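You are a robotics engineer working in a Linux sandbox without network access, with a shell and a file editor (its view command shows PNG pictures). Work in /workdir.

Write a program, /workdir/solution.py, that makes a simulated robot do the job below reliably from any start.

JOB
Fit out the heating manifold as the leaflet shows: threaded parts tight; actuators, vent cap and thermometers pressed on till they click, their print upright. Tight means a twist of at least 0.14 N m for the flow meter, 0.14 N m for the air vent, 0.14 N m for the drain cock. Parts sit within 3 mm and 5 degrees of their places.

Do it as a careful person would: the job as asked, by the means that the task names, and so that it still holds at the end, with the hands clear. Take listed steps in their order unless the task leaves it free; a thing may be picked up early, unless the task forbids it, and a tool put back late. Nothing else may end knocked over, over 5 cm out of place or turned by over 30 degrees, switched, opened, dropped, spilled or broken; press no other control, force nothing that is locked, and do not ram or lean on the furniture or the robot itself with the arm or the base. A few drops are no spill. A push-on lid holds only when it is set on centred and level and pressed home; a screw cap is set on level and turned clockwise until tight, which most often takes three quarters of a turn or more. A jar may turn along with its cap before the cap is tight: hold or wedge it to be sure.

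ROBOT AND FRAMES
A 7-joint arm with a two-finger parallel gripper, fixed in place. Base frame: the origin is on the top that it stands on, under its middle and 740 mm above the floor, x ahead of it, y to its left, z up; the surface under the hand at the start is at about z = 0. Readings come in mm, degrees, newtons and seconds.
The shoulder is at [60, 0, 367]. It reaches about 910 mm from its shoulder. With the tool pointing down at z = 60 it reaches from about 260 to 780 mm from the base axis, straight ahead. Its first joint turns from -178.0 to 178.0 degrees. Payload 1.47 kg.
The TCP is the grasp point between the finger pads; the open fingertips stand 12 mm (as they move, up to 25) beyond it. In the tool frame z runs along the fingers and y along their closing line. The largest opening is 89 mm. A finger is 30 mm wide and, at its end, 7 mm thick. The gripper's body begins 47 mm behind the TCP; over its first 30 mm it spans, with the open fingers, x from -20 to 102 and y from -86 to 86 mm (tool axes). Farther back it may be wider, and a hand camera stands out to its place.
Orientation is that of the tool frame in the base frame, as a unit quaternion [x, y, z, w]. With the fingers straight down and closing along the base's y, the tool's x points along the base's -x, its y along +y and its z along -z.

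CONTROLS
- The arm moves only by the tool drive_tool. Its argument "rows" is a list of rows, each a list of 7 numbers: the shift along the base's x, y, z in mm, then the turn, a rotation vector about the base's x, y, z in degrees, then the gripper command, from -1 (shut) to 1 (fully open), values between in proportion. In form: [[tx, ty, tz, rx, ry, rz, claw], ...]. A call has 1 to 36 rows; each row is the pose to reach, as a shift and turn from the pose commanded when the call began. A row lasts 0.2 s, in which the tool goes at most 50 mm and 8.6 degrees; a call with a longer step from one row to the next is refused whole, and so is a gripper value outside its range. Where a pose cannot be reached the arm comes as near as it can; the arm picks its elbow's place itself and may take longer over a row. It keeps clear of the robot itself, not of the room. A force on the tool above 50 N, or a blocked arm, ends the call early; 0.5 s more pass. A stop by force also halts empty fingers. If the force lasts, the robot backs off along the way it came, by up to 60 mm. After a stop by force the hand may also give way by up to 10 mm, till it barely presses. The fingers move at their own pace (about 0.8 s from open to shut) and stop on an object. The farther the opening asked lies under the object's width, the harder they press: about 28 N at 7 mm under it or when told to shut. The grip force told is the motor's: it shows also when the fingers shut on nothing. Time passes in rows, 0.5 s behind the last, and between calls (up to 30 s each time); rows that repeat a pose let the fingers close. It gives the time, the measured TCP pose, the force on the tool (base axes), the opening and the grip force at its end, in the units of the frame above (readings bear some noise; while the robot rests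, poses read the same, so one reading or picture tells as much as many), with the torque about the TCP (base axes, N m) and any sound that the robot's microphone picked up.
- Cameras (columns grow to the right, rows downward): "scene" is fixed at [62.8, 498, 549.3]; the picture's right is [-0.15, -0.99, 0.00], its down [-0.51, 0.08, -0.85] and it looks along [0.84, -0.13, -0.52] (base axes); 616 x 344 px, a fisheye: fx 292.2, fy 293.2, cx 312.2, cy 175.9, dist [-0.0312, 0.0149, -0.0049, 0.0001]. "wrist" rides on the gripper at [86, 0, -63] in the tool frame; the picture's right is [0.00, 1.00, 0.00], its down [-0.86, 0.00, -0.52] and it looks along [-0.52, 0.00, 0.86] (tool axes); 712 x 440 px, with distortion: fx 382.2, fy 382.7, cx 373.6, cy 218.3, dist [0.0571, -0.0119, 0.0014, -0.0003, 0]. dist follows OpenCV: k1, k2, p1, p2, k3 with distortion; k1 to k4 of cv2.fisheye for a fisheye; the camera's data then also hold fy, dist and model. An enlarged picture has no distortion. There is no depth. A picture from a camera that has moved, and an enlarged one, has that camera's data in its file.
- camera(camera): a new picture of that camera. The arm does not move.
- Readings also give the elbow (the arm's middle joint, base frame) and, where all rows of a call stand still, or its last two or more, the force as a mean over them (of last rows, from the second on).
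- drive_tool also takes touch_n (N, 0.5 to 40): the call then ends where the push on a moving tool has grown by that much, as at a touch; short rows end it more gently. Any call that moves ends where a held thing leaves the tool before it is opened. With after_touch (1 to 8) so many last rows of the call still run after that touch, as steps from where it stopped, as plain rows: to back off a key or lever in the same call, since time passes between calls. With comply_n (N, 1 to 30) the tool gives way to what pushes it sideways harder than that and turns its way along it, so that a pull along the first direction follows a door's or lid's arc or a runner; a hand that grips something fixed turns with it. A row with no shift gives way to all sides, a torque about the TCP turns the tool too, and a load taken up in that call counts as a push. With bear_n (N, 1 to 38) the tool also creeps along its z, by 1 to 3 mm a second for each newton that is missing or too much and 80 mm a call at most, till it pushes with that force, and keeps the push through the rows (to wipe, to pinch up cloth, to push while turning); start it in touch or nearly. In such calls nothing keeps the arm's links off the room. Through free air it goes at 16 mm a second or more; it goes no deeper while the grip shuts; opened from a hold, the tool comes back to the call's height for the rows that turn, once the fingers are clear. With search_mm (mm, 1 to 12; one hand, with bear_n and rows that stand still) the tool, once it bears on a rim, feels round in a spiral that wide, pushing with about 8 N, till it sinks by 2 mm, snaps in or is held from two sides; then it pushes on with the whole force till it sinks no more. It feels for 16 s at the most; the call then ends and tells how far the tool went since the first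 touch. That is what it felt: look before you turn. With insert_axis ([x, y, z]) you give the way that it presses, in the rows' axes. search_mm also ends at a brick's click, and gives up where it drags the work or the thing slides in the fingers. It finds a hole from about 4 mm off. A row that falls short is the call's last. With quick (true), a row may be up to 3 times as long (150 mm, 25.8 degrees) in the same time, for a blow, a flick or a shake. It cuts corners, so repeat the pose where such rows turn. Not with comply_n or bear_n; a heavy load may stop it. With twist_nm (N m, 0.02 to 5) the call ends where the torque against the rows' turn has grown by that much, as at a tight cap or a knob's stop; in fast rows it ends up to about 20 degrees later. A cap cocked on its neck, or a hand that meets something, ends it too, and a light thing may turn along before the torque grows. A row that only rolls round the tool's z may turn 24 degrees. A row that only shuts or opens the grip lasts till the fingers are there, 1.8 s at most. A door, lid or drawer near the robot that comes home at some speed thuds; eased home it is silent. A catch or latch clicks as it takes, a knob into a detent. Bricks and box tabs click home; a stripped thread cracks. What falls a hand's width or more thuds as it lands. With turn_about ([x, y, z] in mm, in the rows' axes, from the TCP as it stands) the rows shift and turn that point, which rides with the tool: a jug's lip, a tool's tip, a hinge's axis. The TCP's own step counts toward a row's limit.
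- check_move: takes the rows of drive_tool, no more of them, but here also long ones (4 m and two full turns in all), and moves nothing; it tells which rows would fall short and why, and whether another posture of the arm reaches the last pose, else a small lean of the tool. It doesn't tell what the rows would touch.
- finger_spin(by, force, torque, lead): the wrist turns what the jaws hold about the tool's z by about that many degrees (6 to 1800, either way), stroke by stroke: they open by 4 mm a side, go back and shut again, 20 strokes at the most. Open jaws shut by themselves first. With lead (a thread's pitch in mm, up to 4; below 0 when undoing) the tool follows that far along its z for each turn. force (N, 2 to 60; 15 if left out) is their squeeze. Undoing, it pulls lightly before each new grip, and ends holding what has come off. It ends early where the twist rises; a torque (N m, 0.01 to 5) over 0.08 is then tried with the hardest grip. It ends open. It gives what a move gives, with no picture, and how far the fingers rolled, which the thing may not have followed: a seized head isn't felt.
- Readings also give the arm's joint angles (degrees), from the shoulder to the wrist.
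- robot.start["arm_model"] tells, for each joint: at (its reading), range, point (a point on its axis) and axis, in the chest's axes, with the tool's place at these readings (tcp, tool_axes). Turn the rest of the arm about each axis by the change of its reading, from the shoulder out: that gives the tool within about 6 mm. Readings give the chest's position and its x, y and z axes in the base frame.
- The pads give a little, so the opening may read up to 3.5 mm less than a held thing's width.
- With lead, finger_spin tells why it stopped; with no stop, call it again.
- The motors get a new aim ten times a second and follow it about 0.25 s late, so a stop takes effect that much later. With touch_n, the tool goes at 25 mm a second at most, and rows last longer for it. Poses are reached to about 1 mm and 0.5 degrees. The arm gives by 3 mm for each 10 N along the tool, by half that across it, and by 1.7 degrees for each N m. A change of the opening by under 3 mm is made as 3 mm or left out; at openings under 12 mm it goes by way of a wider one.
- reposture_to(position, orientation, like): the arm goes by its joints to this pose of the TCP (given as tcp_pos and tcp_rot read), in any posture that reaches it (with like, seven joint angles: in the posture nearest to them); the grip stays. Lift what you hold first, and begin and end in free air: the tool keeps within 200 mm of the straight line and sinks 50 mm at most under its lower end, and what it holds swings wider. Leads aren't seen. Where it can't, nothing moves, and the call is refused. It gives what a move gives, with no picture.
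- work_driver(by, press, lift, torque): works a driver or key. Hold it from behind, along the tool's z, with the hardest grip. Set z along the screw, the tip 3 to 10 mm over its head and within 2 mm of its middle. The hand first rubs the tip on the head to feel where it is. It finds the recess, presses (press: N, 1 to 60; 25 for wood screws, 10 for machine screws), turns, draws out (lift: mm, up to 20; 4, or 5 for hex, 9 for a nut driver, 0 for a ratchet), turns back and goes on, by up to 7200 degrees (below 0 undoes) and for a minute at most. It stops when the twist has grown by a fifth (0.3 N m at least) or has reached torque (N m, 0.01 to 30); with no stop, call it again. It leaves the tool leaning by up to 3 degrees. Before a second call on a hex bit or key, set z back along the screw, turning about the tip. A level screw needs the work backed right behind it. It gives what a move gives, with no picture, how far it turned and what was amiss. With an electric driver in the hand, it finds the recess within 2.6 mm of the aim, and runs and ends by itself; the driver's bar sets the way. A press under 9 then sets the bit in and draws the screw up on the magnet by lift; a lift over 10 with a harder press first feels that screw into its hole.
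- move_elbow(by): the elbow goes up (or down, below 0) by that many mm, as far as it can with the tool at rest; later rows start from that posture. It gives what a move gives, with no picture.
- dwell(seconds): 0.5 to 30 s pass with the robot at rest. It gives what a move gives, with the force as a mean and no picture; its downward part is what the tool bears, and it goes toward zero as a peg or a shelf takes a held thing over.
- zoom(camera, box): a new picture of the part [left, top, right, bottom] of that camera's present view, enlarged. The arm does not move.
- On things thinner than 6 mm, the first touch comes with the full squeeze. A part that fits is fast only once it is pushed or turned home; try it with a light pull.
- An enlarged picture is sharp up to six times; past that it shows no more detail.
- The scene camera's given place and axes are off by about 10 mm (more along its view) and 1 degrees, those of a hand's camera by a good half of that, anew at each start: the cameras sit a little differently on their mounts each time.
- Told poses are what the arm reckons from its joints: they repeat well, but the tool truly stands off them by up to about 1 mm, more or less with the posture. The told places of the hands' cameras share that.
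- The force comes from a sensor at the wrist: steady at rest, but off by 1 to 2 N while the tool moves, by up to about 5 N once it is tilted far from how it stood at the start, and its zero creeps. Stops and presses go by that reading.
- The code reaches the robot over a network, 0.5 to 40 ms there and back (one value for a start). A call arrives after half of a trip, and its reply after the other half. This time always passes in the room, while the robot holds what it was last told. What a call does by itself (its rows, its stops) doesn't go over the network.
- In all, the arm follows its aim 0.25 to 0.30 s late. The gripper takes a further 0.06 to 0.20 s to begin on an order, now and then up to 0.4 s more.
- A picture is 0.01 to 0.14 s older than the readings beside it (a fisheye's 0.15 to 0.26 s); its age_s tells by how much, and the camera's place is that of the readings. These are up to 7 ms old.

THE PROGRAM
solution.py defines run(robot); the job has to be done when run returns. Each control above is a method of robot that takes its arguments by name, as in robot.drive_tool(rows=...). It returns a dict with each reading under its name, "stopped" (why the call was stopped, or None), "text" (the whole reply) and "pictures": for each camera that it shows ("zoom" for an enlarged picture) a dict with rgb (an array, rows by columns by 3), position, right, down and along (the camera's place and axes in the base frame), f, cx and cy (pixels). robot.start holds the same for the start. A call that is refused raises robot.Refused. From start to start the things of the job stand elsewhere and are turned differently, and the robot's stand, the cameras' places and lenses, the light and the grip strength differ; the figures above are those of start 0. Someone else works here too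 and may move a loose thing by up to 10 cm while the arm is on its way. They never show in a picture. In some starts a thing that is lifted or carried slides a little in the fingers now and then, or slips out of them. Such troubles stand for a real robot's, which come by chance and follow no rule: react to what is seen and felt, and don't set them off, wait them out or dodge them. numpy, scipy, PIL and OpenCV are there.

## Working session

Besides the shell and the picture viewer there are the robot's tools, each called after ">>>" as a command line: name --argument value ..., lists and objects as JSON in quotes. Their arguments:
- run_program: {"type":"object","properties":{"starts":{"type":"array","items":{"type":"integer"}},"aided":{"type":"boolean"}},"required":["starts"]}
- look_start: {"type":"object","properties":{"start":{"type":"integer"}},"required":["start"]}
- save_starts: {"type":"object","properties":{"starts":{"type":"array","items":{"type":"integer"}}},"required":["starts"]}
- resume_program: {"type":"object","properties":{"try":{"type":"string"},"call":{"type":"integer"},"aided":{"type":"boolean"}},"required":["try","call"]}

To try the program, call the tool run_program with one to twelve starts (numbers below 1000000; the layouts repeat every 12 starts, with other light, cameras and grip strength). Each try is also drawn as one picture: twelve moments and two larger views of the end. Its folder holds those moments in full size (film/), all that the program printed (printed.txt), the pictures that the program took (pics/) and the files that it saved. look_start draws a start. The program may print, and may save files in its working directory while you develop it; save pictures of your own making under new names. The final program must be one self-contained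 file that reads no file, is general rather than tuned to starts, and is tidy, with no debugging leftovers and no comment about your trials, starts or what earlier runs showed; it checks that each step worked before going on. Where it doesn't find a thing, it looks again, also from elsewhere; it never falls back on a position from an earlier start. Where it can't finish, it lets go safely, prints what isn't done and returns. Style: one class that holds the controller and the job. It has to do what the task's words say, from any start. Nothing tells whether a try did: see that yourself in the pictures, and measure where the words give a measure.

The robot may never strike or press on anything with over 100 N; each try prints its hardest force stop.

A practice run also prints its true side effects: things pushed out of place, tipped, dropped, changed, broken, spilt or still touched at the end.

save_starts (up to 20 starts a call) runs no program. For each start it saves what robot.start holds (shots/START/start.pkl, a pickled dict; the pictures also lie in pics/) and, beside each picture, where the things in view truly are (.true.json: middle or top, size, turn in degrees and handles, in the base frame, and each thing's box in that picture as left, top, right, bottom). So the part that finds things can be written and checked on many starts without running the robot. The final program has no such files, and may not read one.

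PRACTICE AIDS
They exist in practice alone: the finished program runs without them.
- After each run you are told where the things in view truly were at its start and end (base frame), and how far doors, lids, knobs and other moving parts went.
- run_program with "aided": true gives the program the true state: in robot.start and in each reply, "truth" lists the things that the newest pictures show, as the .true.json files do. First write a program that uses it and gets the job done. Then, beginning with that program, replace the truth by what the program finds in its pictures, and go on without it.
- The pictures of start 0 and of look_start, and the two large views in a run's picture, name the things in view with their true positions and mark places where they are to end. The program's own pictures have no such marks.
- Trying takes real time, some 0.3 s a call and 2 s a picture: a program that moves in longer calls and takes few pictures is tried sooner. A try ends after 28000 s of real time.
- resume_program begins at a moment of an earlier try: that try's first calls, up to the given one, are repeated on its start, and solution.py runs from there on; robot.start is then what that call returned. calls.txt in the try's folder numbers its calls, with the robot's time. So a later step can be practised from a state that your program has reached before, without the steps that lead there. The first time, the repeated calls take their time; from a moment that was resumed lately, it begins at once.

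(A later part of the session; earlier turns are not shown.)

```bash
cd /workdir && cat dev/b_grip.py dev/z_dev.py dev/e10.py dev/e5.py dev/off.py
```

```text
# ---------------------------------------------------------------- grasps

# width: what the fingers close on, between the heights of band; pad: height of the middle of the grip;
# floor: the fingers stay above it.
GRIPS = {
    'flow meter': Record(width=21, band=(17, 28), pad=24, floor=18.5),
    'drain cock': Record(width=28.5, band=(43, 54), pad=48, floor=20),
    'air vent': Record(width=34.5, band=(21, 55), pad=46, floor=20),
    'actuator': Record(width=40, band=(9, 48), pad=38, floor=12),
    'valve insert': Record(width=22, band=(15, 24), pad=23, floor=8),
    'lock ring': Record(width=30.3, band=(0, 14), pad=11, floor=3),
    'vent cap': Record(width=15, band=(0, 12), pad=11.5, floor=3),
    'red thermometer': Record(width=39, band=(17, 28), pad=25, floor=17),
    'blue thermometer': Record(width=39, band=(17, 28), pad=25, floor=17),
}
SIDE_GRIPS = {'flow meter': Record(width=15, band=(29, 60), pad=41, floor=31)}
LEANS = (0, 15, 30, 45, 55, 65, 75)
ALL_LEANS = LEANS + (90, 105, 120, 135)
UPRIGHT_FIRST = [(0, 0)] + [(lean, flip) for lean in (15, 30, 45) for flip in (0, 1)]
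# A slanted hand follows a part that snaps in with less of a blow than an upright one.
SLANTED_FIRST = sorted(UPRIGHT_FIRST, key=lambda item: -item[0])
TABLE_TOP = box([0, 0, -100], [2000, 2000, 100])
HOVER = 70
SWEEPS = (120, 90, 60, 45, 30, 15)


def hold_of(kind, lean, flip):
    """Tool orientation and position in the part's frame, for a hand that leans off the axis towards x."""
    grip, tilt = SIDE_GRIPS.get(kind, GRIPS[kind]) if lean > 20 else GRIPS[kind], turn(Y * lean)
    sine, cosine = tilt[0, 2], tilt[2, 2]
    tip = Z * (grip.pad if lean < 90 else np.mean(grip.band)) - 8 * tilt[:, 2]
    if lean < 90:
        tip[2] = max(tip[2], grip.floor + 15 * sine)
    return Record(kind=kind, width=grip.width, band=grip.band, lean=lean, flip=flip,
                  rot=tilt @ tool_down(180 * flip), pos=tip + tilt[:, 2] * fingertip(grip.width))


def touch_of(height, opening, lean, flip):
    """Tool orientation and position in the part's frame for fingertips that rest on it at a height."""
    tilt = turn(Y * lean)
    return Record(lean=lean, rot=tilt @ tool_down(180 * flip), pos=Z * height + tilt @ [-15 * bool(lean), 0, fingertip(opening)])


def contact(hold):
    """The length along which the pads touch a held part."""
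    heights = np.arange(*hold.band, 0.5)
    x, _, z = ((heights[:, None] * Z - hold.pos) @ hold.rot).T
    back = fingertip(hold.width) - z
    return 0.5 * ((back > 0.5) & (back < 25) & (np.abs(x) < 14.5)).sum()


def part_frames(axis):
    """Frames of a part with that axis, each with its roll off the one whose x points up."""
    up = Z - axis * axis[2]
    if np.linalg.norm(up) < 0.3:
        return [(frame_along(axis) @ turn(Z * roll), 0) for roll in range(0, 360, 15)]
    return [(np.c_[unit(up), np.cross(axis, unit(up)), axis] @ turn(Z * roll), roll) for roll in (0, 15, -15, 30, -30)]


def lowest(spheres, rot, pos):
    return (carry_spheres(spheres, rot, pos)[:, 2] - spheres[:, 3]).min()


def off_table(opening, rot, pos):
    """Whether the hand's links and body stay clear of the table."""
    spheres = hand_spheres(opening)
    return lowest(spheres[spheres[:, 3] > 10], rot, pos) > 2


def grasps(part, leans):
    """Ways to close the fingers round a part that keep the hand off the table."""
    lying, ground = abs(part.axis[2]) < 0.95, underside(part.kind, part.foot, part.axis)
    for lean in leans:
        for flip in (0, 1) if lean or lying else (0,):
            for frame, roll in part_frames(part.axis):
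                hold = hold_of(part.kind, lean, flip)
                rot, fingers = frame @ hold.rot, np.vstack([hand_spheres(hold.width), hand_spheres(hold.width + 14)])
                rise = max(0, ground + 1.5 - lowest(fingers[fingers[:, 3] < 10], rot, part.foot + frame @ hold.pos))
                hold.pos += X * rise / frame[2, 0] if lying else Z * rise / frame[2, 2]
                pos = part.foot + frame @ hold.pos
                if rot[2, 2] < -0.25 and contact(hold) > 4 and off_table(hold.width + 14, rot, pos):
                    cost = 0.15 * lean + 0.6 * abs(roll) + 1.5 * rise + 5 * max(0, 9 - contact(hold))
                    yield Record(hold=hold, rot=rot, pos=pos, back=-rot[:, 2] * HOVER, cost=cost)


@lru_cache(maxsize=None)
def skin(kind):
    """Points all over a part, in its frame."""
    outline = np.array(KINDS[kind].outline, float)[:, :2]
    rings = np.vstack([np.linspace(a, b, 2 + int(np.linalg.norm(b - a) / 2.5)) for a, b in zip(outline, outline[1:])])
    return np.vstack([circle(radius, height, np.linspace(0, 360, 4 + int(3 * radius)))[0] for height, radius in rings])


def pinch(part, setting):
    """A plain pinch from above, whichever way the part lies, for a setting (yaw, pitch, shift, depth), or None."""
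    frame, rot = part_frames(part.axis)[0][0], tool_down(*setting[:2])
    tip = middle(part) + rot @ [setting[2], 0, setting[3]]
    tip += rot[:, 2] * max(0, underside(part.kind, part.foot, part.axis) + 1.5 + 15 * abs(rot[2, 0]) - tip[2]) / rot[2, 2]
    points = (part.foot + skin(part.kind) @ frame.T - tip) @ rot
    points = points[(np.abs(points[:, 0]) < 16) & (points[:, 2] < 0.7)]
    if len(points) < 2 or abs(setting[1]) > 50:
        return None
    low, high = points[:, 1].min(), points[:, 1].max()
    sides = [points[np.abs(points[:, 1] - y) < 0.3][:, ::2] for y in (low, high)]
    bite = min(-side[:, 1].min() for side in sides)
    skew = np.linalg.norm(sides[0][:, None] - sides[1], axis=2).min() / (high - low + 1e-6)
    if bite < 2 or skew > 0.25 or high - low > 76 or max(abs(side[:, 0].mean()) for side in sides) > 12:
        return None
    width = round(high - low)
    pos = tip + rot @ [0, (low + high) / 2, -fingertip(width)]
    hold = Record(kind=part.kind, width=width, lean=None, flip=None, rot=frame.T @ rot, pos=(pos - part.foot) @ frame)
    cost = 30 * skew + 2 * max(0, 6 - bite) + 0.6 * abs(setting[2]) + 0.05 * abs(setting[1]) + 10 * (width < 6)
    return Record(hold=hold, rot=rot, pos=pos, back=-rot[:, 2] * HOVER, cost=cost, setting=setting)


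def pinches(part, solids, near=None):
    """The pinches that leave the hand most room: anywhere, or close to a given setting."""
    def merit(setting):
        grasp = pinch(part, setting)
        if grasp is None or not off_table(grasp.hold.width + 6, grasp.rot, grasp.pos):
            return -1000
        return 8 * sweep_gap(solids, hand_spheres(grasp.hold.width + 6), grasp.rot, grasp.pos, grasp.back / 2, 5) - grasp.cost

    starts = [near]
    if near is None:
        starts = [max((np.array([yaw + by, pitch, shift, depth]) for by in (-15, 0, 15) for shift in (-8, 0, 8)
                       for depth in (-11, -3, 6, 14)), key=merit) for yaw in range(0, 360, 45) for pitch in (0, 20, -20)]
    for start in sorted(starts, key=merit)[-12:]:
        setting, best = climb(lambda rows: np.array([merit(row) for row in rows]), start, (8, 6, 4, 3), 4, 25)
        if best > -1000:
            yield pinch(part, setting)


def held_spheres(hold):
    """Spheres in the tool frame that take in a held part."""
    spheres = []
    for band in part_solids(Record(kind=hold.kind, foot=np.zeros(3), axis=Z)):
        radius, half = band[12], band[14]
        size = max(min(radius, half), 3)
        rim = circle(radius - size, 0, np.arange(0, 360, 45))[0] if radius > size + 1 else np.zeros((1, 3))
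        for height in np.linspace(size - half, half - size, int(half / size + 0.5)) if half > size else [0]:
            spheres += [(*((band[:3] + Z * height + point - hold.pos) @ hold.rot), size) for point in rim]
    return np.array(spheres)


def sweep_gap(solids, spheres, rot, pos, way, cap=12):
    """Least gap of spheres that ride with the tool while it shifts from pos by way."""
    stops = pos + np.linspace(0, 1, 2 + int(np.linalg.norm(way) / 14))[:, None] * way
    return clearance(solids, carry_spheres(spheres, rot, stops), spheres[:, 3], cap).min()


def beside(solids, foot):
    """The solids without those that a part with its foot there stands on or in."""
    return solids[np.linalg.norm(solids[:, :2] - foot[:2], axis=1) > 4]


import pickle, os, time, traceback
np.set_printoptions(precision=1, suppress=True, linewidth=200)


class Dev(ManifoldFitter):
    def __init__(self, robot, resume=None):
        self.calls, self.shots, self.logf, self.truth = 0, 0, open('log.txt', 'w'), {}
        if resume:
            self.__dict__.update(pickle.load(open(f'/workdir/runs/{resume[0]}/ck{resume[1]}.pkl', 'rb')))
            self.robot, self.state = robot, robot.start
            self.__dict__.setdefault('barred', [])
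            self.room = ROBOT_STAND + self.room[len(ROBOT_STAND):]
        else:
            super().__init__(robot)

    def log(self, *a):
        print(*a, file=self.logf, flush=True)

    def call(self, control, **a):
        brief = {k: v for k, v in a.items() if k not in ('rows', 'like', 'turn_about', 'orientation', 'position', 'camera', 'box')}
        if 'rows' in a:
            brief['n'], brief['last'] = len(a['rows']), np.round(a['rows'][-1], 1).tolist()
        try:
            r = super().call(control, **a)
        except self.robot.Refused as e:
            self.log(self.calls, control, brief, 'REFUSED', e, self.joints, np.round(a.get('like', 0), 1), np.round(a.get('position', 0)))
            raise
        self.calls += 1
        extra = [l for l in r['text'].split('\n') if not l.startswith(('clock', 'tcp_', 'wrist_force', 'torque:', 'opening', 'finger_force', 'joint angles', 'elbow', 'chest', 'truth', 'joints allow', 'stops so far', 'stopped in', 'mean force'))]
        if control == 'check_move' and 'would fall short' in r:
            self.log(self.calls, 'SHORT', self.joints, r['text'])
        if control == 'reposture_to':
            brief = self.joints.round().astype(int)
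        if 'tcp_pos' in r and control not in ('camera', 'zoom'):
            self.log(self.calls, f"t={r['clock']:.0f}", control[:5], brief, 'p', self.pos, 'F', r['wrist_force'], 'T', r['torque'], 'w', r['opening'], 'g', r['finger_force'], '|', r['stopped'] or '', ' '.join(extra)[:400])
        if control in ('camera', 'zoom'):
            self.last_truth = r.get('truth') or []
        for t in r.get('truth') or []:
            self.truth[t['name'], round(t['centre'][0] / 8), round(t['centre'][1] / 8)] = t
        if control in ('camera', 'zoom') and getattr(self, 'watch', None):
            T = [t for t in r.get('truth') or [] if self.watch in t['name']]
            if T:
                t = min(T, key=lambda t: np.linalg.norm(np.array(t['centre']) - self.pos))
                self.log('   TRUE', {k: v for k, v in t.items() if k not in ('box', 'name')})
        return r

    def snap(self, *a, **k):
        v = super().snap(*a, **k)
        self.shots += 1
        self.log(self.calls, 'shot', self.shots)
        cv2.imwrite(f's{self.shots:03}.png', v.rgb[:, :, ::-1])
        pickle.dump({k: x for k, x in v.__dict__.items() if k not in ('fits', 'edges', 'clear', 'rgb', 'valid')} | {'T': self.table_colour, 'truth': self.last_truth}, open(f's{self.shots:03}.pkl', 'wb'))
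        return v

    def check(self, note=''):
        pickle.dump({k: v for k, v in self.__dict__.items() if k not in ('robot', 'logf')}, open(f'ck{self.calls}.pkl', 'wb'))
        self.log('CHECK', self.calls, note)

    def nearest_truth(self, kind, near):
        T = [t for t in self.state.get('truth') or [] if kind in t['name']]
        return min(T, key=lambda t: np.linalg.norm(np.array(t['centre']) - near), default=None)

    def fit(self, step):
        self.check(f'{step.kind} {step.port}')
        self.watch = step.kind
        try:
            super().fit(step)
        except (Trouble, self.robot.Refused) as e:
            self.log('TROUBLE', e)
            raise

    def make_room(self):
        self.check('make_room')
        self.log('LOOSE', [(p.kind, middle(p).round().tolist(), p.tilt) for p in self.loose])
        super().make_room()

    def take(self, part, plan):
        self.watch = part.kind
        self.log('TAKE', part.kind, middle(part), part.axis * 10, 'lean', plan.hold.lean, plan.hold.flip, 'cost', round(plan.cost))
        super().take(part, plan)

    def locate(self, part, view):
        seen = super().locate(part, view)
        self.log('   SEEN', seen and (middle(seen), round(seen.outline, 2)))
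        return seen

    def examine(self, kind, point):
        self.watch = kind
        found = super().examine(kind, point)
        self.log('EXAMINE', kind, point, found and (middle(self.loose[-1]), round(self.loose[-1].tilt), bool(self.loose[-1].stray), round(self.loose[-1].worth, 2)))
        return found

    def drag(self, part):
        self.log('DRAG', part.kind, middle(part))
        return super().drag(part)

    def bring_over(self, target):
        place = super().bring_over(target)
        if place is not None and self.state.get('truth') is not None and False:
            frame = self.rot @ self.held.rot.T
            guess = self.pos - frame @ self.held.pos + frame[:, 2] * length(self.held.kind) / 2
            self.snap(guess, length(self.held.kind) + 45)
            self.log('   HOLD guess', guess)
        return place

    def set_in(self, step):
        self.check('set_in')
        super().set_in(step)

    def recover(self):
        self.log('RECOVER')
        try:
            super().recover()
        except (Trouble, self.robot.Refused) as e:
            self.log('TROUBLE in recover', e)
            raise


_print = print
def print(*a, **k):
    if k or not a or a[0] != 'trouble:':
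        _print(*a, **k)


class Dropper(Dev):
    chance = 1.0

    def set_in(self, step):
        rng = np.random.default_rng(int(abs(self.mount[0] * 1e4)) + self.calls)
        if not hasattr(step, 'dropped') and rng.random() < self.chance:
            step.dropped = True
            place = self.plan_place(self.held, self.port_target(step), self.joints)
            route = place and (self.route(place.postures[1], 22) or self.route(place.postures[1], 9))
            if route:
                way = [self.joints] + route
                Q = np.vstack([np.linspace(a, b, 60) for a, b in zip(way, way[1:])]); leg = np.repeat(np.arange(len(way) - 1), 60)
                R, P = link_frames(Q)[3]
                keep = [0]
                for k in range(len(Q)):
                    if np.linalg.norm(P[k] - P[keep[-1]]) > 25 or np.linalg.norm(turn_between(R[keep[-1]], R[k])) > 6: keep.append(k)
                i = max(0, int(rng.random() * len(keep)) - 2)
                for q in way[1:leg[keep[i]] + 1] + [Q[keep[i]]]: self.swing_to(q)
                ks = (keep[i + 1:i + 5] + [keep[-1]] * 4)[:4]
                op = 2 * (self.held.width + 8) / FULL_OPENING - 1
                self.call('drive_tool', rows=[[*(P[k] - self.pos).tolist(), *turn_between(self.rot, R[k]).tolist(), -1 if n < 1 else op] for n, k in enumerate(ks)])
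                self.call('dwell', seconds=1); self.set_fingers(0)
                self.log('DROP', step.kind, P[ks[1]]); self.check('dropped')
                self.expect_hold()
        super().set_in(step)


def run(robot):
    Dropper(robot).work()


def run(robot):
    Dev(robot).work()
import sys,os; sys.path.insert(0,'/workdir/dev'); from tile import tile
_src=''.join(open(f'/workdir/dev/{f}.py').read() for f in ('a_geo','b_vis','b_grip','c_job','d_job','z_dev')); open('/workdir/dev/_all.py','w').write(_src)
exec(compile(_src,'/workdir/dev/_all.py','exec'))
import glob
def rundir(p): return sorted(glob.glob('/workdir/runs/'+p+'*'))[-1]
def offline(run,call):
    j=Dev.__new__(Dev); j.state={'joint angles':[34.7,3.6,7.3,113,-.5,63.4,-137.8],'opening':88.9}
    j.__dict__.update(keep_out=[],misses=[],barred=[],clicks=0,given_up=set())
    j.__dict__.update(pickle.load(open(f'{rundir(run)}/ck{call}.pkl','rb'))); j.logf=sys.stdout; j.room=ROBOT_STAND+j.room[len(ROBOT_STAND):]
    return j
def shot(run,i,holders=()):
    d=pickle.load(open(f'{rundir(run)}/s{i:03}.pkl','rb')); v=Record(**d); v.rgb=cv2.imread(f'{rundir(run)}/s{i:03}.png')[:,:,::-1].copy()
    v.valid=np.ones(v.rgb.shape[:2],bool); v.valid[[0,-1]]=v.valid[:,[0,-1]]=False
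    return develop(v,d['T'],holders)
```

```bash
cd /workdir && sed -n 1,330p dev/b_vis.py
```

```text
# ---------------------------------------------------------------- the parts

TABLE, BRASS, WHITE, DARK, STEEL, RED, BLUE, GREEN, WOOD = range(9)


def thermometer_outline(colour):
    return [(0, 0, STEEL), (0, 3, STEEL), (16, 3, colour), (16, 18.7, colour), (16.8, 19.5, colour),
            (27.7, 19.5, colour), (29, 18.3, colour), (29, 16.9, WHITE), (29, 0, WHITE)]


# outline: (height, radius, material from there on), from the foot outwards and up; nut: heights of the hexagon;
# marks: (material, height, radius) of the patch to look for; rests: the tilts in which it can come to rest.
KINDS = {
    'flow meter': Record(
        outline=[(0, 0, BRASS), (0, 6.5, BRASS), (1, 7.5, BRASS), (9, 7.5, BRASS), (9, 12, BRASS), (17, 12, BRASS),
                 (17, 10.5, DARK), (28, 10.5, DARK), (29, 9.5, DARK), (29, 7.5, WHITE), (60, 7.5, WHITE),
                 (61, 6.5, WHITE), (61, 0, WHITE)],
        nut=(9, 17), mark=(WHITE, 45, 9), rests=(96, 0)),
    'drain cock': Record(
        outline=[(0, 0, BRASS), (0, 6.5, BRASS), (1, 7.5, BRASS), (9, 7.5, STEEL), (9, 12.5, STEEL), (18, 12.5, STEEL),
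                 (43, 12.5, GREEN), (43, 14.3, GREEN), (54, 14.3, GREEN), (55, 13, GREEN), (55, 0, GREEN)],
        nut=(9, 18), mark=(GREEN, 49, 9), rests=(87, 180, 0)),
    'air vent': Record(
        outline=[(0, 0, BRASS), (0, 6.5, BRASS), (1, 7.5, BRASS), (9, 7.5, BRASS), (9, 11, BRASS), (16, 11, BRASS),
                 (21, 16.5, BRASS), (50, 16.5, BRASS), (50, 17.3, BRASS), (55, 17.3, BRASS), (55, 4, BRASS),
                 (63, 4, BRASS), (63, 0, BRASS)],
        nut=(9, 16), mark=(BRASS, 34, 17), rests=(88, 0)),
    'actuator': Record(
        outline=[(8, 0, DARK), (8, 15.5, DARK), (0, 15.5, DARK), (0, 19.5, DARK), (9, 19.5, WHITE), (9, 20, WHITE),
                 (27, 20, WHITE), (48.5, 20, WHITE), (51, 17, WHITE), (51, 11, BLUE), (53, 10.5, BLUE), (53, 0, BLUE)],
        nut=None, mark=(WHITE, 30, 20), rests=(90, 0, 180)),
    'valve insert': Record(
        outline=[(0, 0, BRASS), (0, 5.6, BRASS), (1.4, 7, BRASS), (15, 7, BRASS), (15, 11, BRASS), (24.1, 11, BRASS),
                 (25, 10.1, BRASS), (25, 1.6, STEEL), (29, 1.6, STEEL), (29, 0, STEEL)],
        nut=None, mark=(BRASS, 20, 11), rests=(0, 74, 90)),
    'lock ring': Record(
        outline=[(0, 10.6, RED), (0, 15.1, RED), (13.5, 15.1, RED), (14, 14.4, RED), (14, 11.9, RED), (12.8, 10.6, RED),
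                 (0, 10.6, RED)],
        nut=None, mark=(RED, 8, 16), rests=(0, 90)),
    'vent cap': Record(
        outline=[(8, 0, DARK), (8, 4.3, DARK), (0, 4.3, DARK), (0, 7.5, DARK), (12.2, 7.5, DARK), (14, 6, DARK),
                 (14, 0, DARK)],
        nut=None, mark=(DARK, 9, 7), rests=(0, 90, 180)),
    'red thermometer': Record(outline=thermometer_outline(RED), nut=None, mark=(RED, 24, 30), rests=(0, 44, 90, 180)),
    'blue thermometer': Record(outline=thermometer_outline(BLUE), nut=None, mark=(BLUE, 24, 30), rests=(0, 44, 90, 180)),
}


def length(kind):
    return max(point[0] for point in KINDS[kind].outline)


def resting(kind, tilt, spots):
    """Feet and axes of a part that rests on the table, for rows of (x, y of its middle, bearing of its axis)."""
    lean, way = np.radians(tilt), np.radians(spots[:, 2])
    axes = np.c_[np.sin(lean) * np.cos(way), np.sin(lean) * np.sin(way), np.full(len(way), np.cos(lean))]
    feet = spots - axes * length(kind) / 2
    feet[:, 2] = max(r * np.sin(lean) - h * np.cos(lean) for h, r, _ in KINDS[kind].outline)
    return feet, axes


def underside(kind, feet, axes):
    """The height of a part's lowest point, for one pose or a stack of them."""
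    heights, radii, _ = np.array(KINDS[kind].outline).T
    return (feet[..., 2:] + heights * axes[..., 2:] - radii * np.hypot(axes[..., :1], axes[..., 1:2])).min(-1)


def circle(radius, height, degrees):
    """Points of a level circle and its directions there."""
    c, s = np.cos(np.radians(degrees)), np.sin(np.radians(degrees))
    return np.c_[radius * c, radius * s, height + 0 * c], np.c_[-s, c, 0 * c]


@lru_cache(maxsize=None)
def appearance(kind, slope):
    """Coloured spots and edges that a part shows to a camera that is slope degrees off its axis, towards its x."""
    outline, nut, cell = np.array(KINDS[kind].outline, float), KINDS[kind].nut, 0.8
    skin, paint, edges = [], [], []
    for (h0, r0, material), (h1, r1, _) in zip(outline, outline[1:]):
        for share in np.linspace(0, 1, 2 + int(np.hypot(h1 - h0, r1 - r0) / 0.5)):
            radius = r0 + share * (r1 - r0)
            skin.append(circle(radius, h0 + share * (h1 - h0), np.linspace(0, 360, 2 + int(radius * 13)))[0])
            paint += [material] * len(skin[-1])
        if r0 > 2 and not (nut and nut[0] <= h0 <= nut[1] and r0 > 10.7):
            edges.append(circle(r0, h0, np.arange(0, 360, 170 / r0)))
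            if r0 == r1 and abs(h1 - h0) > 4 and 10 < slope < 170:
                heights = np.arange(min(h0, h1) + 1, max(h0, h1), 1.5)
                edges += [(np.c_[0 * heights, side * r0 + 0 * heights, heights], np.tile(Z, (len(heights), 1)))
                          for side in (1, -1)]
    skin, paint, seen = np.vstack(skin), np.array(paint, int), turn(Y * slope)
    middle = Z * length(kind) / 2

    def cells(points):
        return tuple(np.rint((points - middle) @ seen[:, :2] / cell + 56).astype(int).T)

    order = np.argsort(skin @ seen[:, 2])
    front = np.full((113, 113), -1)
    front[cells(skin[order])] = order
    covered = (front >= 0).astype(np.uint8)
    depth = cv2.erode(np.where(covered, skin[front] @ seen[:, 2], -99), np.ones((3, 3)))
    points, ways = (np.vstack(part) for part in zip(*edges))
    shown = (points @ seen[:, 2] > depth[cells(points)] - 1) & (np.abs(ways @ seen[:, 2]) < 0.9)
    stride = 2 if covered.sum() < 1000 else 3 if covered.sum() < 2000 else 4
    spots = front[::stride, ::stride][front[::stride, ::stride] >= 0]
    gap = cv2.distanceTransform(1 - covered, cv2.DIST_L2, 3)[::stride, ::stride] * cell
    halo = middle + (np.argwhere((gap > 2) & (gap < 5)) * stride - 56) * cell @ seen[:, :2].T
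    return Record(spots=np.vstack([skin[spots], halo]), paint=np.r_[paint[spots], [TABLE] * len(halo)],
                  area=(stride * cell) ** 2, edges=points[shown], ways=ways[shown])


# ---------------------------------------------------------------- pictures

def project(view, points):
    local = (points - view.place) @ view.axes
    return local[..., :2] / np.maximum(local[..., 2:], 1) * view.focal + view.centre


def unproject(view, pixels, height):
    """Where the pixels' rays meet a level plane."""
    rays = np.c_[(np.atleast_2d(pixels) - view.centre) / view.focal, np.ones(len(np.atleast_2d(pixels)))] @ view.axes.T
    return view.place + rays * ((height - view.place[2]) / np.minimum(rays[:, 2:], -0.05))


def sample(image, pixels):
    """Values of an image at pixels[row, column]; zero outside."""
    return cv2.remap(image, pixels.astype(np.float32), None, cv2.INTER_LINEAR)


def soft(x, width):
    return 0.5 + 0.5 * np.tanh(x / width)


def materials(rgb, table_colour, boards):
    """For each material, how well every pixel fits it (-1 to 1), with colours taken relative to the table's.

    Within the mask boards, wood passes for table.
    """
    logs = np.log(cv2.GaussianBlur(rgb.astype(np.float32), (0, 0), 0.6) / np.float32(table_colour) + 0.08)
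    tones = np.dstack([logs[..., 1], logs[..., 0] - logs[..., 1], logs[..., 1] - logs[..., 2]])
    tones[boards] -= np.clip(tones[boards], 0, (0.25, 0, 0.22))
    bare = ((np.hypot(tones[..., 1], tones[..., 2]) < 0.17) & (np.abs(tones[..., 0]) < 0.55)).astype(np.float32)[..., None]
    nearby = cv2.blur(tones * bare, (61, 61)) / (cv2.blur(bare, (61, 61))[..., None] + 0.05)
    light, warm, yellow = np.moveaxis(tones, 2, 0)
    shade, local_warm, local_yellow = np.moveaxis(tones - nearby, 2, 0)
    red = soft(warm - 0.22 - 0.6 * np.maximum(yellow, 0), 0.1)
    green = soft(-warm - 0.45, 0.1) * soft(yellow + 0.2, 0.1)
    blue = soft(-yellow - 0.48, 0.07)
    grey = soft(-local_warm - local_yellow - 0.19, 0.07) * soft(-yellow - 0.06, 0.06) * (1 - green) * (1 - blue)
    glare = soft(light - 0.65, 0.12) * (0.55 + 0.45 * soft(yellow + 0.2, 0.08)) * soft(warm + 0.4, 0.05)
    brass = np.maximum(soft(yellow - 0.2, 0.08) * (1 - red) * (1 - green), glare)
    table = soft(0.15 - np.hypot(local_warm, local_yellow), 0.05) * soft(0.5 - shade, 0.12)
    white = grey * soft(light - 0.1, 0.2)
    dark = np.maximum(grey * soft(0.3 - shade, 0.2), 0.7 * soft(-0.7 - shade, 0.2) * (1 - red) * (1 - brass))
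    wood = soft(light - 0.3, 0.12) * soft(yellow + 0.08, 0.08)
    return 2 * np.stack([table, brass, white, dark, np.maximum(grey, 0.48 * table), red, blue, green, wood]) - 1


def brownish(rgb):
    """The pixels that may be the table's top."""
    pixels = rgb[::4, ::4].reshape(-1, 3) + 1.0
    ratios = pixels[:, :2] / pixels[:, 1:]
    return pixels[((ratios > 1.16) & (ratios < 1.7)).all(1) & (pixels[:, 1] > 45)]


def edge_field(rgb, blur=1.0):
    """Every pixel's edge, with its direction's angle doubled and its strength between 0 and 1."""
    logs = cv2.GaussianBlur(np.log(rgb.astype(np.float32) + 25), (0, 0), blur)
    dx, dy = cv2.Sobel(logs, -1, 1, 0), cv2.Sobel(logs, -1, 0, 1)
    field = np.dstack([(dy * dy - dx * dx).sum(2), -2 * (dx * dy).sum(2)])
    return field / (np.linalg.norm(field, axis=2, keepdims=True) + 0.5)


def colour_fit(view, fits, points, paint):
    """How well the pixel of each point in points[guess, point] fits its paint."""
    column, row = np.moveaxis(np.rint(project(view, points)).astype(int), -1, 0)
    return fits[paint, np.clip(row, 0, fits.shape[1] - 1), np.clip(column, 0, fits.shape[2] - 1)]


def edge_fit(view, points, ways):
    """How well the picture's edges follow the directions ways at points[guess, point]."""
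    pixels = project(view, points)
    dx, dy = np.moveaxis(unit(project(view, points + ways) - pixels), -1, 0)
    field = sample(view.edges, pixels)
    return field[..., 0] * (dx * dx - dy * dy) + field[..., 1] * 2 * dx * dy


def facing(view, kind, feet, axes):
    """A part's appearance in a view, and for each guess at its pose the frame that it rides in."""
    sight = view.place - feet - axes * length(kind) / 2
    across = unit(np.cross(axes, sight) + 1e-6)
    frames = np.stack([np.cross(across, axes), across, axes], 1)
    return appearance(kind, 6 * round(angle(axes[0], sight[0]) / 6)), frames


def part_colour_score(view, fits, kind, feet, axes):
    """For each guess, the area in square mm that agrees with the part less the area that does not."""
    looks, frames = facing(view, kind, feet, axes)
    agree = colour_fit(view, fits, looks.spots @ frames + feet[:, None], looks.paint)
    return np.where(looks.paint == TABLE, 0.25 * (agree - np.abs(agree)), agree).sum(1) * looks.area


def part_edge_score(view, kind, feet, axes):
    looks, frames = facing(view, kind, feet, axes)
    return edge_fit(view, looks.edges @ frames + feet[:, None], looks.ways @ frames).mean(1)


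def climb(score, start, spread, rounds=5, tries=60):
    """Random search for the best score near start; score takes a stack of guesses."""
    random = np.random.default_rng(0)
    best, spread = np.array(start, float), np.array(spread, float)
    for _ in range(rounds):
        guesses = best + spread * np.vstack([0 * best, random.normal(size=(tries, len(best)))])
        scores = score(guesses)
        best, spread = guesses[scores.argmax()], spread * 0.55
    return best, scores.max()


def corners(solid):
    """Points whose hull is the solid."""
    if solid[15]:
        rim = circle(1, 0, np.arange(0, 360, 20))[0]
    else:
        rim = np.array([[1, 1, 0], [1, -1, 0], [-1, -1, 0], [-1, 1, 0]])
    return solid[:3] + np.vstack([rim + Z, rim - Z]) * solid[12:15] @ solid[3:12].reshape(3, 3).T


def cover(view, hulls):
    """Mask of the pixels that the hulls of the point sets cover."""
    mask = np.zeros(view.rgb.shape[:2], np.uint8)
    for points in hulls:
        depth = (points - view.place) @ view.axes[:, 2] - 10
        ahead = depth > 0
        if not ahead.any():
            continue
        share = (depth[ahead, None] / (depth[ahead, None] - depth[~ahead]))[..., None]
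        cut = points[ahead, None] + share * (points[~ahead] - points[ahead, None])
        pixels = project(view, np.vstack([points[ahead], cut.reshape(-1, 3)]))
        cv2.fillConvexPoly(mask, cv2.convexHull(np.rint(pixels).astype(np.int32)), 1)
    return mask > 0


def hand_hulls(opening):
    """Point sets in the tool frame whose hulls take in the fingers and their links."""
    hulls = []
    for side in (1, -1):
        for stations in (((-1, 12.5, -1, 8), (12, 16, -1, 8), (21, 16, -1, 10)),
                         ((21, 16, -1, 18), (46, 16, -1, 20)),
                         ((44, 18, -1, 30), (70, 20, -30, 48), (100, 20, -30, 48))):
            hulls.append(np.array([(x, side * (opening / 2 + y), fingertip(opening) - back)
                                   for back, half, inner, outer in stations for x in (half, -half) for y in (inner, outer)]))
    return hulls


def camera_axes(picture):
    return Rotation.from_matrix(np.c_[picture['right'], picture['down'], picture['along']]).as_matrix()


def make_view(picture, tool_pos, tool_rot, opening):
    """A picture without its distortion, with the pose of the hand that took it."""
    rgb = picture['rgb']
    focal, centre = np.array([picture['f'], picture.get('fy', picture['f'])]), np.array([picture['cx'], picture['cy']])
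    valid = np.ones(rgb.shape[:2], np.uint8)
    if 'dist' in picture:
        lens = np.array([[focal[0], 0, centre[0]], [0, focal[1], centre[1]], [0, 0, 1]])
        maps = cv2.initUndistortRectifyMap(lens, np.array(picture['dist']), None, lens, rgb.shape[1::-1], cv2.CV_32FC1)
        rgb = cv2.remap(rgb, *maps, cv2.INTER_CUBIC, borderMode=cv2.BORDER_REPLICATE)
        valid = cv2.remap(valid, *maps, cv2.INTER_NEAREST)
    valid[[0, -1]] = valid[:, [0, -1]] = 0
    return Record(rgb=rgb, told_focal=focal, centre=centre, valid=valid > 0, tool_pos=tool_pos, tool_rot=tool_rot,
                  opening=opening)


def aim(view, mount):
    """Sets a view's camera from the mount: place, rotation vector and per cent of focal length."""
    view.place = view.tool_pos + view.tool_rot @ mount[:3]
    view.axes = view.tool_rot @ turn(mount[3:6])
    view.focal = view.told_focal * (1 + mount[6] / 100)
    return view


def develop(view, table_colour, holders=()):
    """Works out a view's materials and edges, blank where the hand is in the way."""
    clear = view.valid & ~cover(view, [hull @ view.tool_rot.T + view.tool_pos for hull in hand_hulls(view.opening)])
    view.clear = clear
    view.fits = (materials(view.rgb, table_colour, cover(view, map(corners, holders))) * clear).astype(np.float16)
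    view.edges = edge_field(view.rgb) * clear[..., None]
    return view


def masked(view, mask):
    """A copy of a view that is blank outside a mask."""
    return Record(**{**vars(view), 'fits': view.fits * mask, 'edges': view.edges * mask[..., None]})


def peaks(image, blur, least):
    """Pixels (column, row) where the blurred image has a local maximum, the highest first."""
    smooth = cv2.GaussianBlur(image.astype(np.float32), (0, 0), blur)
    rows, columns = np.nonzero((smooth > least) & (smooth >= cv2.dilate(smooth, np.ones((int(2 * blur) | 3,) * 2))))
    kept = []
    for pixel in np.c_[columns, rows][np.argsort(-smooth[rows, columns])[:400]]:
        if all(np.hypot(*(pixel - other)) > 2 * blur for other in kept):
            kept.append(pixel)
    return np.array(kept, float).reshape(-1, 2)


# ---------------------------------------------------------------- the manifold and its surroundings

THREADED, VALVE, WELL = (68, (8.5, 9.2, 12.5, 13)), (72, (7, 8.2, 13.8, 15)), (74, (3.3, 4.4, 7.5))
PORTS = [(np.array([x, y, form[0]], float), form[1])
         for x, middle in ((48, THREADED), (-48, VALVE))
         for y, form in ((-120, THREADED), (-60, middle), (0, middle), (60, middle), (120, WELL))]


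def carried(places, points, shifted=True):
    """Points of a thing on the table in the base frame, for rows of its (x, y, yaw)."""
    places = np.atleast_2d(places)
    return points @ np.swapaxes(about_z(np.radians(places[:, 2])), 1, 2) + shifted * places[:, None] * [1, 1, 0]


def patch(xs, ys, z, material):
    return [(x, y, z, material) for x in xs for y in ys]


def manifold_spots():
    spots = patch((45, 48, 51), range(152, 188, 3), 67, RED) + patch((-45, -48, -51), range(152, 188, 3), 67, BLUE)
    spots += patch((-58, -48, -38, 38, 48, 58), [y + d for y in (-90, -30, 30, 90) for d in (-6, 6)], 57, STEEL)
    for place, radii in PORTS:
        spots += [(*point, BRASS) for point in place + circle(radii[-1] - 2, 0, np.arange(0, 360, 40))[0]]
```

```bash
cd /workdir && sed -n 331,650p dev/b_vis.py
```

```text
    return np.array(spots)


def paint_score(views, spots, places):
    """Mean agreement of coloured spots (x, y, z, material) with the views that see them, for rows of (x, y, yaw)."""
    agree = np.stack([colour_fit(view, view.fits, carried(places, spots[:, :3]), spots[:, 3].astype(int))
                      for view in views]).astype(float)
    return (agree.sum(0) / np.maximum(np.abs(agree).sum(0), 0.8)).mean(1)


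def line_score(views, lines, places):
    """Mean agreement of straight edges, given by their ends, with the views, for rows of (x, y, yaw)."""
    points = np.vstack([np.linspace(a, b, 30) for a, b in lines])
    ways = np.repeat([unit(np.subtract(b, a)) for a, b in lines], 30, 0)
    return sum(edge_fit(view, carried(places, points), carried(places, ways, False)).mean(1) for view in views)


def find_manifold(view):
    """Rough (x, y, yaw) of the manifold from its red and blue handles, or None."""
    spots, found = manifold_spots(), [(None, 0.45)]
    reds, blues = (unproject(view, peaks(view.fits[colour] > 0, 5, 0.25), 67) for colour in (RED, BLUE))
    for red in reds:
        for blue in blues:
            if abs(np.linalg.norm(red - blue) - 96) < 14:
                yaw = bearing(red - blue)
                guess = np.r_[((red + blue) / 2 - 169 * heading(yaw + 90))[:2], yaw]
                found.append(climb(lambda places: paint_score([view], spots, places), guess, (10, 10, 3), 6, 150))
    return max(found, key=lambda item: item[1])[0]


def find_leaflet(views, manifold):
    """(x, y, yaw) of the leaflet, which stands like a tent behind the manifold, or None."""
    face = [(-96.5 * (1 - share), y, 265 * share, WHITE) for share in (0.02, 0.1, 0.25, 0.5) for y in range(-204, 205, 24)]
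    spots = np.array(face + patch((-103, -115), range(-200, 201, 20), 0, TABLE)
                     + patch((-95, -85, -75), (-235, -218, 218, 235), 0, TABLE))
    lines = [((-96.5, -210, 0), (-96.5, 210, 0))] + [((-96.5, y, 0), (0, y, 265)) for y in (-210, 210)]
    guess = manifold + 300 * heading(manifold[2])
    place, score = climb(lambda places: paint_score(views, spots, places), guess, (50, 60, 10), 7, 300)
    return climb(lambda places: line_score(views, lines, places), place, (4, 6, 1), 5, 200)[0] if score > 0.4 else None


def find_holders(views, manifold):
    """(x, y, yaw) of the two wooden boards on the table."""
    spots = np.array(patch((-48, -24, 0, 24, 48), range(-82, 83, 18), 14, WOOD)
                     + patch((-66, 66), range(-80, 81, 16), 0, TABLE) + patch(range(-48, 49, 16), (-101, 101), 0, TABLE))
    rim = [(-55, -90, 14), (55, -90, 14), (55, 90, 14), (-55, 90, 14)]
    lines = list(zip(rim, rim[1:] + rim[:1]))
    cells = carried(manifold, np.mgrid[-370:370:10, -590:590:10, 14:15].reshape(3, -1).T)
    wood = np.max([colour_fit(view, view.fits, cells, WOOD) - np.maximum(colour_fit(view, view.fits, cells, WHITE), 0)
                   for view in views], 0).reshape(74, 118)
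    found = []
    for column, row in peaks(wood > 0, 4, 0.5)[:5].astype(int):
        guesses = np.array([[*cells[0, row * 118 + column, :2], yaw] for yaw in range(0, 180, 15)])
        place, score = climb(lambda places: paint_score(views, spots, places),
                             guesses[paint_score(views, spots, guesses).argmax()], (14, 14, 7), 6, 100)
        if score > 0.45:
            found.append((score, climb(lambda places: line_score(views, lines, places), place, (3, 3, 1.5), 5, 120)[0]))
    return [place for _, place in sorted(found, key=lambda item: -item[0])[:2]]


def placed(place, solids):
    """Solids given in the frame (x, y, yaw) of a thing on the table, in the base frame."""
    rot = turn(Z * place[2])
    return [np.r_[rot @ s[:3] + place * [1, 1, 0], (rot @ s[3:12].reshape(3, 3)).ravel(), s[12:]] for s in solids]


def manifold_solids(place):
    solids = [box([0, y, 2], [96, 14, 2]) for y in (-90, 90)]
    for x in (48, -48):
        solids += [box([x, -3, 38], [19, 150, 18]), box([x, 169, 62], [6, 22, 7])]
        solids += [box([x, y, 10], [19, 14, 10]) for y in (-90, 90)]
        solids += [cylinder(np.array([x, 0, 38.0]), Y, 146, 197, 19.5)]
        solids += [cylinder(np.array([x, y, 38.0]), -X, 0, 34, 12.8) for y in (-60, 0, 60)]
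    solids += [cylinder(port, Z, -20, 0, radii[-1]) for port, radii in PORTS]
    solids += [cylinder(port, Z, -20, -10, 19) for port, radii in PORTS if radii == VALVE[1]]
    return placed(place, solids)


def bench_solids(place):
    """The walls behind and beside the bench that the manifold is screwed to, and what stands at its far end."""
    return placed(place, [box([620, 0, 500], [200, 1200, 500]), box([0, 830, 500], [1200, 200, 500]),
                          box([0, -900, 70], [900, 290, 70]), box([365, -520, 55], [60, 95, 55])])


def leaflet_solids(place):
    faces = [box([side * 48, 0, 132], [4, 212, 143], turn(Y * -20 * side)) for side in (1, -1)]
    return placed(place, faces + [box([0, 0, 70], [40, 210, 70])])


def holder_solid(place, manifold):
    """The board at the ball valves' end is the thinner one."""
    half = 6 if (place - manifold)[:2] @ heading(manifold[2] + 90)[:2] > 0 else 8
    return placed(place, [box([0, 0, half], [56, 91, half])])[0]


def part_solids(part):
    """Cylinders round a part, the corners of its hexagon included."""
    outline, nut = KINDS[part.kind].outline, KINDS[part.kind].nut
    steps = [(h0, h1, max(r0, r1)) for (h0, r0, _), (h1, r1, _) in zip(outline, outline[1:]) if h1 > h0]
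    bands = []
    for low, high, radius in steps:
        radius *= 1.15 if (low, high) == nut else 1
        if bands and abs(bands[-1][2] - radius) < 1.1:
            bands[-1] = (bands[-1][0], high, max(radius, bands[-1][2]))
        else:
            bands.append((low, high, radius))
    return [cylinder(part.foot, part.axis, *band) for band in bands]


def middle(part):
    return part.foot + part.axis * length(part.kind) / 2


def overlap(a, b):
    """Whether two sightings are too close to be different parts."""
    ends = [part.foot + part.axis * np.linspace(5, length(part.kind) - 5, 5)[:, None] for part in (a, b)]
    widths = [max(point[1] for point in KINDS[part.kind].outline) for part in (a, b)]
    return np.linalg.norm((ends[0][:, None] - ends[1])[..., :2], axis=-1).min() < max(max(widths), 0.6 * sum(widths))


def loose_part(kind, foot, axis, tilt=None):
    """A stray part does not simply rest on the table; an examined one has been looked at from several sides."""
    return Record(kind=kind, foot=foot, axis=axis, tilt=tilt, trust=0, outline=0, stray=False, examined=False)


def sighting(view, fits, kind, foot, axis):
    """A part at a pose, with how much of it the view shows and how well."""
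    looks, frames = facing(view, kind, foot[None], axis[None])
    agree = colour_fit(view, fits, looks.spots @ frames + foot, looks.paint)[0].astype(float)
    body, shown = looks.paint != TABLE, agree != 0
    groups = [agree[(looks.paint == paint) & shown] for paint in set(looks.paint[body])]
    match = [group.mean() for group in groups if len(group) > 0.08 * body.sum()] or [-1]
    halo, part = agree[~body & shown], loose_part(kind, foot, axis)
    part.shown, part.match, part.apart = shown[body].mean(), np.mean(match), halo.mean() if len(halo) else 0
    part.score = part_colour_score(view, fits, kind, foot[None], axis[None])[0]
    return part


def settle(view, fits, kind, tilt, spot, spread):
    """A sighting of a resting part at the spot near a guess where its edges fit the view best."""
    spot, outline = climb(lambda spots: part_edge_score(view, kind, *resting(kind, tilt, spots)),
                          spot, spread * np.array([1, 1, 3 * bool(tilt % 180)]), 4 + (spread > 1), int(60 * spread ** 1.7))
    (foot,), (axis,) = resting(kind, tilt, spot[None])
    part = sighting(view, fits, kind, foot, axis)
    part.tilt, part.outline = tilt, outline
    part.worth = part.score * (outline + 0.1) ** 2 * (1 if tilt == KINDS[kind].rests[0] else 0.7)
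    return part


def parts_at(view, fits, kind, tilt, pixel):
    """Sightings of a part that rests with a tilt and has its mark near a pixel."""
    def score(spots):
        return part_colour_score(view, fits, kind, *resting(kind, tilt, spots))

    _, height, radius = KINDS[kind].mark
    steps = (-14, -7, 0, 7, 14) if radius > 20 else (-5, 0, 5)
    guesses = []
    for way in range(0, 360, 30) if tilt % 180 else [0]:
        (foot,), (axis,) = resting(kind, tilt, np.array([[0.0, 0, way]]))
        mark = foot + axis * height
        spots = np.r_[(unproject(view, pixel, mark[2])[0] - mark)[:2], way] + [(x, y, 0) for x in steps for y in steps]
        scores = score(spots)
        guesses.append((scores.max(), spots[scores.argmax()]))
    guesses.sort(key=lambda guess: -guess[0])
    other_way = [guess for guess in guesses if angle(heading(guess[1][2]), heading(guesses[0][1][2])) > 100]
    for best, spot in guesses[:1] + other_way[:1]:
        if best > -60 and best >= min(guesses[0][0], 0.6 * guesses[0][0]):
            spot = climb(score, spot, (3, 3, 10 * bool(tilt % 180)), 4, 40)[0]
            (foot,), (axis,) = resting(kind, tilt, spot[None])
            part = sighting(view, fits, kind, foot, axis)
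            if part.match > 0.1 and part.shown > 0.45 and part.score > 30:
                yield settle(view, fits, kind, tilt, spot, 0.9)


def marks(view, fits, kind):
    """The pixels at which a view may show the mark of a kind of part."""
    material, _, radius = KINDS[kind].mark
    scale = view.focal[0] * max(-view.axes[2, 2], 0.5) / view.place[2]
    return peaks(fits[material] > 0, 0.5 * radius * scale, 2.4 / radius if radius > 20 else 0.18)[:12]


def find_parts(view, fits, kinds):
    """The parts that a view shows resting on the table."""
    found = []
    for kind in kinds:
        for pixel in marks(view, fits, kind):
            for tilt in KINDS[kind].rests:
                found += parts_at(view, fits, kind, tilt, pixel)
    kept = []
    for part in sorted(found, key=lambda part: -part.worth):
        if part.outline > 0.12 and not any(overlap(part, other) for other in kept):
            kept.append(part)
    return [part for part in kept if part.match > 0.25 and part.apart > 0.2 and part.shown > 0.6
            and part.outline > (0.15 if part.kind == 'air vent' else 0.33)]


def find_stray(views, kind, point):
    """The part, lying any way at all, that fits several views best with its mark somewhere near a point."""
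    material, height, radius = KINDS[kind].mark
    half = length(kind) / 2

    def poses(rows):
        axes = unit(rows[:, 3:])
        return rows[:, :3] - axes * half, axes

    def sunk(rows):
        return np.maximum(0, -0.5 - underside(kind, *poses(rows)))

    def colours(rows):
        return np.mean([part_colour_score(view, view.fits, kind, *poses(rows)) for view in views], 0) - 30 * sunk(rows)

    def edges(rows):
        return np.mean([part_edge_score(view, kind, *poses(rows)) for view in views], 0) - 0.05 * sunk(rows)

    cells = point * [1, 1, 0] + np.mgrid[-18:19:3, -18:19:3, 8:80:3].reshape(3, -1).T
    blurred = [cv2.GaussianBlur((view.fits[material] > 0).astype(np.float32), (0, 0),
                                0.5 * radius * view.focal[0] / np.linalg.norm(view.place - point)) for view in views]
    mark = cells[sum(np.sqrt(sample(image, project(view, cells)[None])[0]) for image, view in zip(blurred, views)).argmax()]
    shifts = np.mgrid[-1:2, -1:2, -2:2].reshape(3, -1).T * np.clip(0.35 * radius, 4, 8)
    guesses = []
    for tilt in range(0, 181, 30):
        for way in range(0, 360, 30) if tilt % 180 else [0]:
            axis = turn(heading(way) * tilt)[:, 2]
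            rows = np.c_[mark + axis * (half - height) + shifts, np.tile(axis, (len(shifts), 1))]
            scores = colours(rows)
            guesses.append((scores.max(), rows[scores.argmax()]))
    starts, found = [], []
    for _, row in sorted(guesses, key=lambda guess: -guess[0]):
        if len(starts) < 8 and all(angle(row[3:], other[3:]) > 40 for other in starts):
            starts.append(row)
    for row in starts:
        row = climb(colours, row, (3, 3, 3, 0.2, 0.2, 0.2), 4, 80)[0]
        for spread in (2.5, 1):
            row, fit = climb(edges, np.r_[row[:3], unit(row[3:])], spread * np.array([1, 1, 1, 0.05, 0.05, 0.05]), 4, 120)
        if kind == 'lock ring' and row[5] < 0:
            row[3:] *= -1
        found.append((max(colours(row[None])[0], 1) * (fit + 0.1) ** 2, fit, *poses(row[None])))
    _, fit, (foot,), (axis,) = max(found, key=lambda item: item[0])
    seen = [sighting(view, view.fits, kind, foot, axis) for view in views]
    shown = np.array([part.shown for part in seen]) + 1e-3
    part = loose_part(kind, foot, axis, angle(axis, Z))
    part.outline = fit / max(shown.mean(), 0.4)
    part.worth = part.outline + 0.25 * np.average([part.match for part in seen], weights=shown)
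    return part


def find_rim(view, middle, radii, reach):
    """Best middle of level concentric edges within reach of a guess, and how well they show."""
    points, ways = (np.vstack(part) for part in zip(*(circle(r, 0, np.arange(0, 360, 12)) for r in radii)))
    for span in (reach, reach / 8):
        steps = np.linspace(-span, span, 17)
        middles = middle + np.array([(x, y, 0) for x in steps for y in steps])
        scores = edge_fit(view, middles[:, None] + points, ways).mean(1)
        middle = middles[scores.argmax()]
    return middle, scores.max()


def calibrate(views, mount, place):
    """Refines the camera's mount and the manifold's place together, from the ports' rims in all views."""
    guess = first = np.r_[mount, place]
    ports = np.array([port for port, _ in PORTS])
    for reach in (14, 5, 2):
        sightings = []
        for view in views:
            aim(view, guess[:7])
            seen = []
            for k, port in enumerate(carried(guess[7:], ports)[0]):
                if sample(view.clear.astype(np.float32), project(view, port + circle(16, 0, np.arange(0, 360, 45))[0])[None]).min() > 0.9:
                    middle, score = find_rim(view, port, PORTS[k][1], reach)
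                    if score > 0.2:
                        seen.append((k, project(view, middle)))
            if seen:
                sightings.append((view, [k for k, _ in seen], np.array([pixel for _, pixel in seen])))

        def misses(x):
            world = carried(x[7:], ports)[0]
            errors = [(project(aim(view, x[:7]), world[seen]) - pixels).ravel() for view, seen, pixels in sightings]
            return np.concatenate(errors + [(x - first)[:7] / [30, 30, 30, 6, 6, 6, 1]])

        result = least_squares(misses, guess, loss='cauchy', f_scale=0.7)
        guess = result.x
    for view in views:
        aim(view, guess[:7])
    return guess[:7], guess[7:], int((np.abs(result.fun[:-7]) < 0.7).sum()) // 2


def dial_marks():
    """Points on a dial's ticks and letters and on the blank between them, with the print upright along y."""
    strokes = [(-7.8, -7.4, -4.4, -7.4), (-6.1, -7.4, -6.1, -10.9), (-3.4, -7.3, -3.4, -10.9), (0.4, -7.3, 0.4, -10.9),
               (3.5, -7.3, 3.5, -10.9), (5.2, -7.3, 5.2, -10.9), (0.8, -7.4, 2, -10.7), (3.1, -7.4, 2, -10.7),
               (5.6, -7.4, 7.2, -7.4), (5.6, -9.2, 7.2, -9.2)] + [(-3, y, -0.8, y) for y in (-7.4, -9, -10.7)]
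    letters = np.vstack([np.linspace((a, b, 0), (c, d, 0), 4) for a, b, c, d in strokes])
    ticks = np.vstack([circle(r, 0, np.arange(-30, 211, 30))[0] for r in np.linspace(12.8, 15.6, 8)])
    blank = np.vstack([circle(r, 0, np.r_[-15:200:30, 225:316:10])[0] for r in (13.5, 15)])
    return np.vstack([letters, ticks]), blank


def read_dial(view, centre):
    """The bearing in which a level dial's print points up, and how clearly the view shows it."""
    scale = view.focal[0] / np.linalg.norm(view.place - centre)
    grey = view.rgb[..., 0].astype(np.float32)
    paper = cv2.morphologyEx(grey, cv2.MORPH_CLOSE, np.ones((int(1.6 * scale) | 1,) * 2))
    ink = np.tanh((paper - grey) / (paper + 20) / 0.12) * (paper > 70) * view.clear
    inked, blank = dial_marks()

    def score(guesses, blur):
        image = cv2.GaussianBlur(ink.astype(np.float32), (0, 0), blur * scale)
        dark, light = (sample(image, project(view, centre + guesses[:, None, :3] + points @ about_z(np.radians(-guesses[:, 3]))))
                       for points in (inked, blank))
        return dark.mean(1) - light.mean(1)

    guesses = np.mgrid[-2.5:2.6:0.5, -2.5:2.6:0.5, 0:1, 0:360:2].reshape(4, -1).T
    guess = guesses[score(guesses, 0.35).argmax()]
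    guess, clarity = climb(lambda rows: score(rows, 0.15), guess, (0.4, 0.4, 0.8, 1.5), 6, 300)
    return guess[3] + 90, clarity
```

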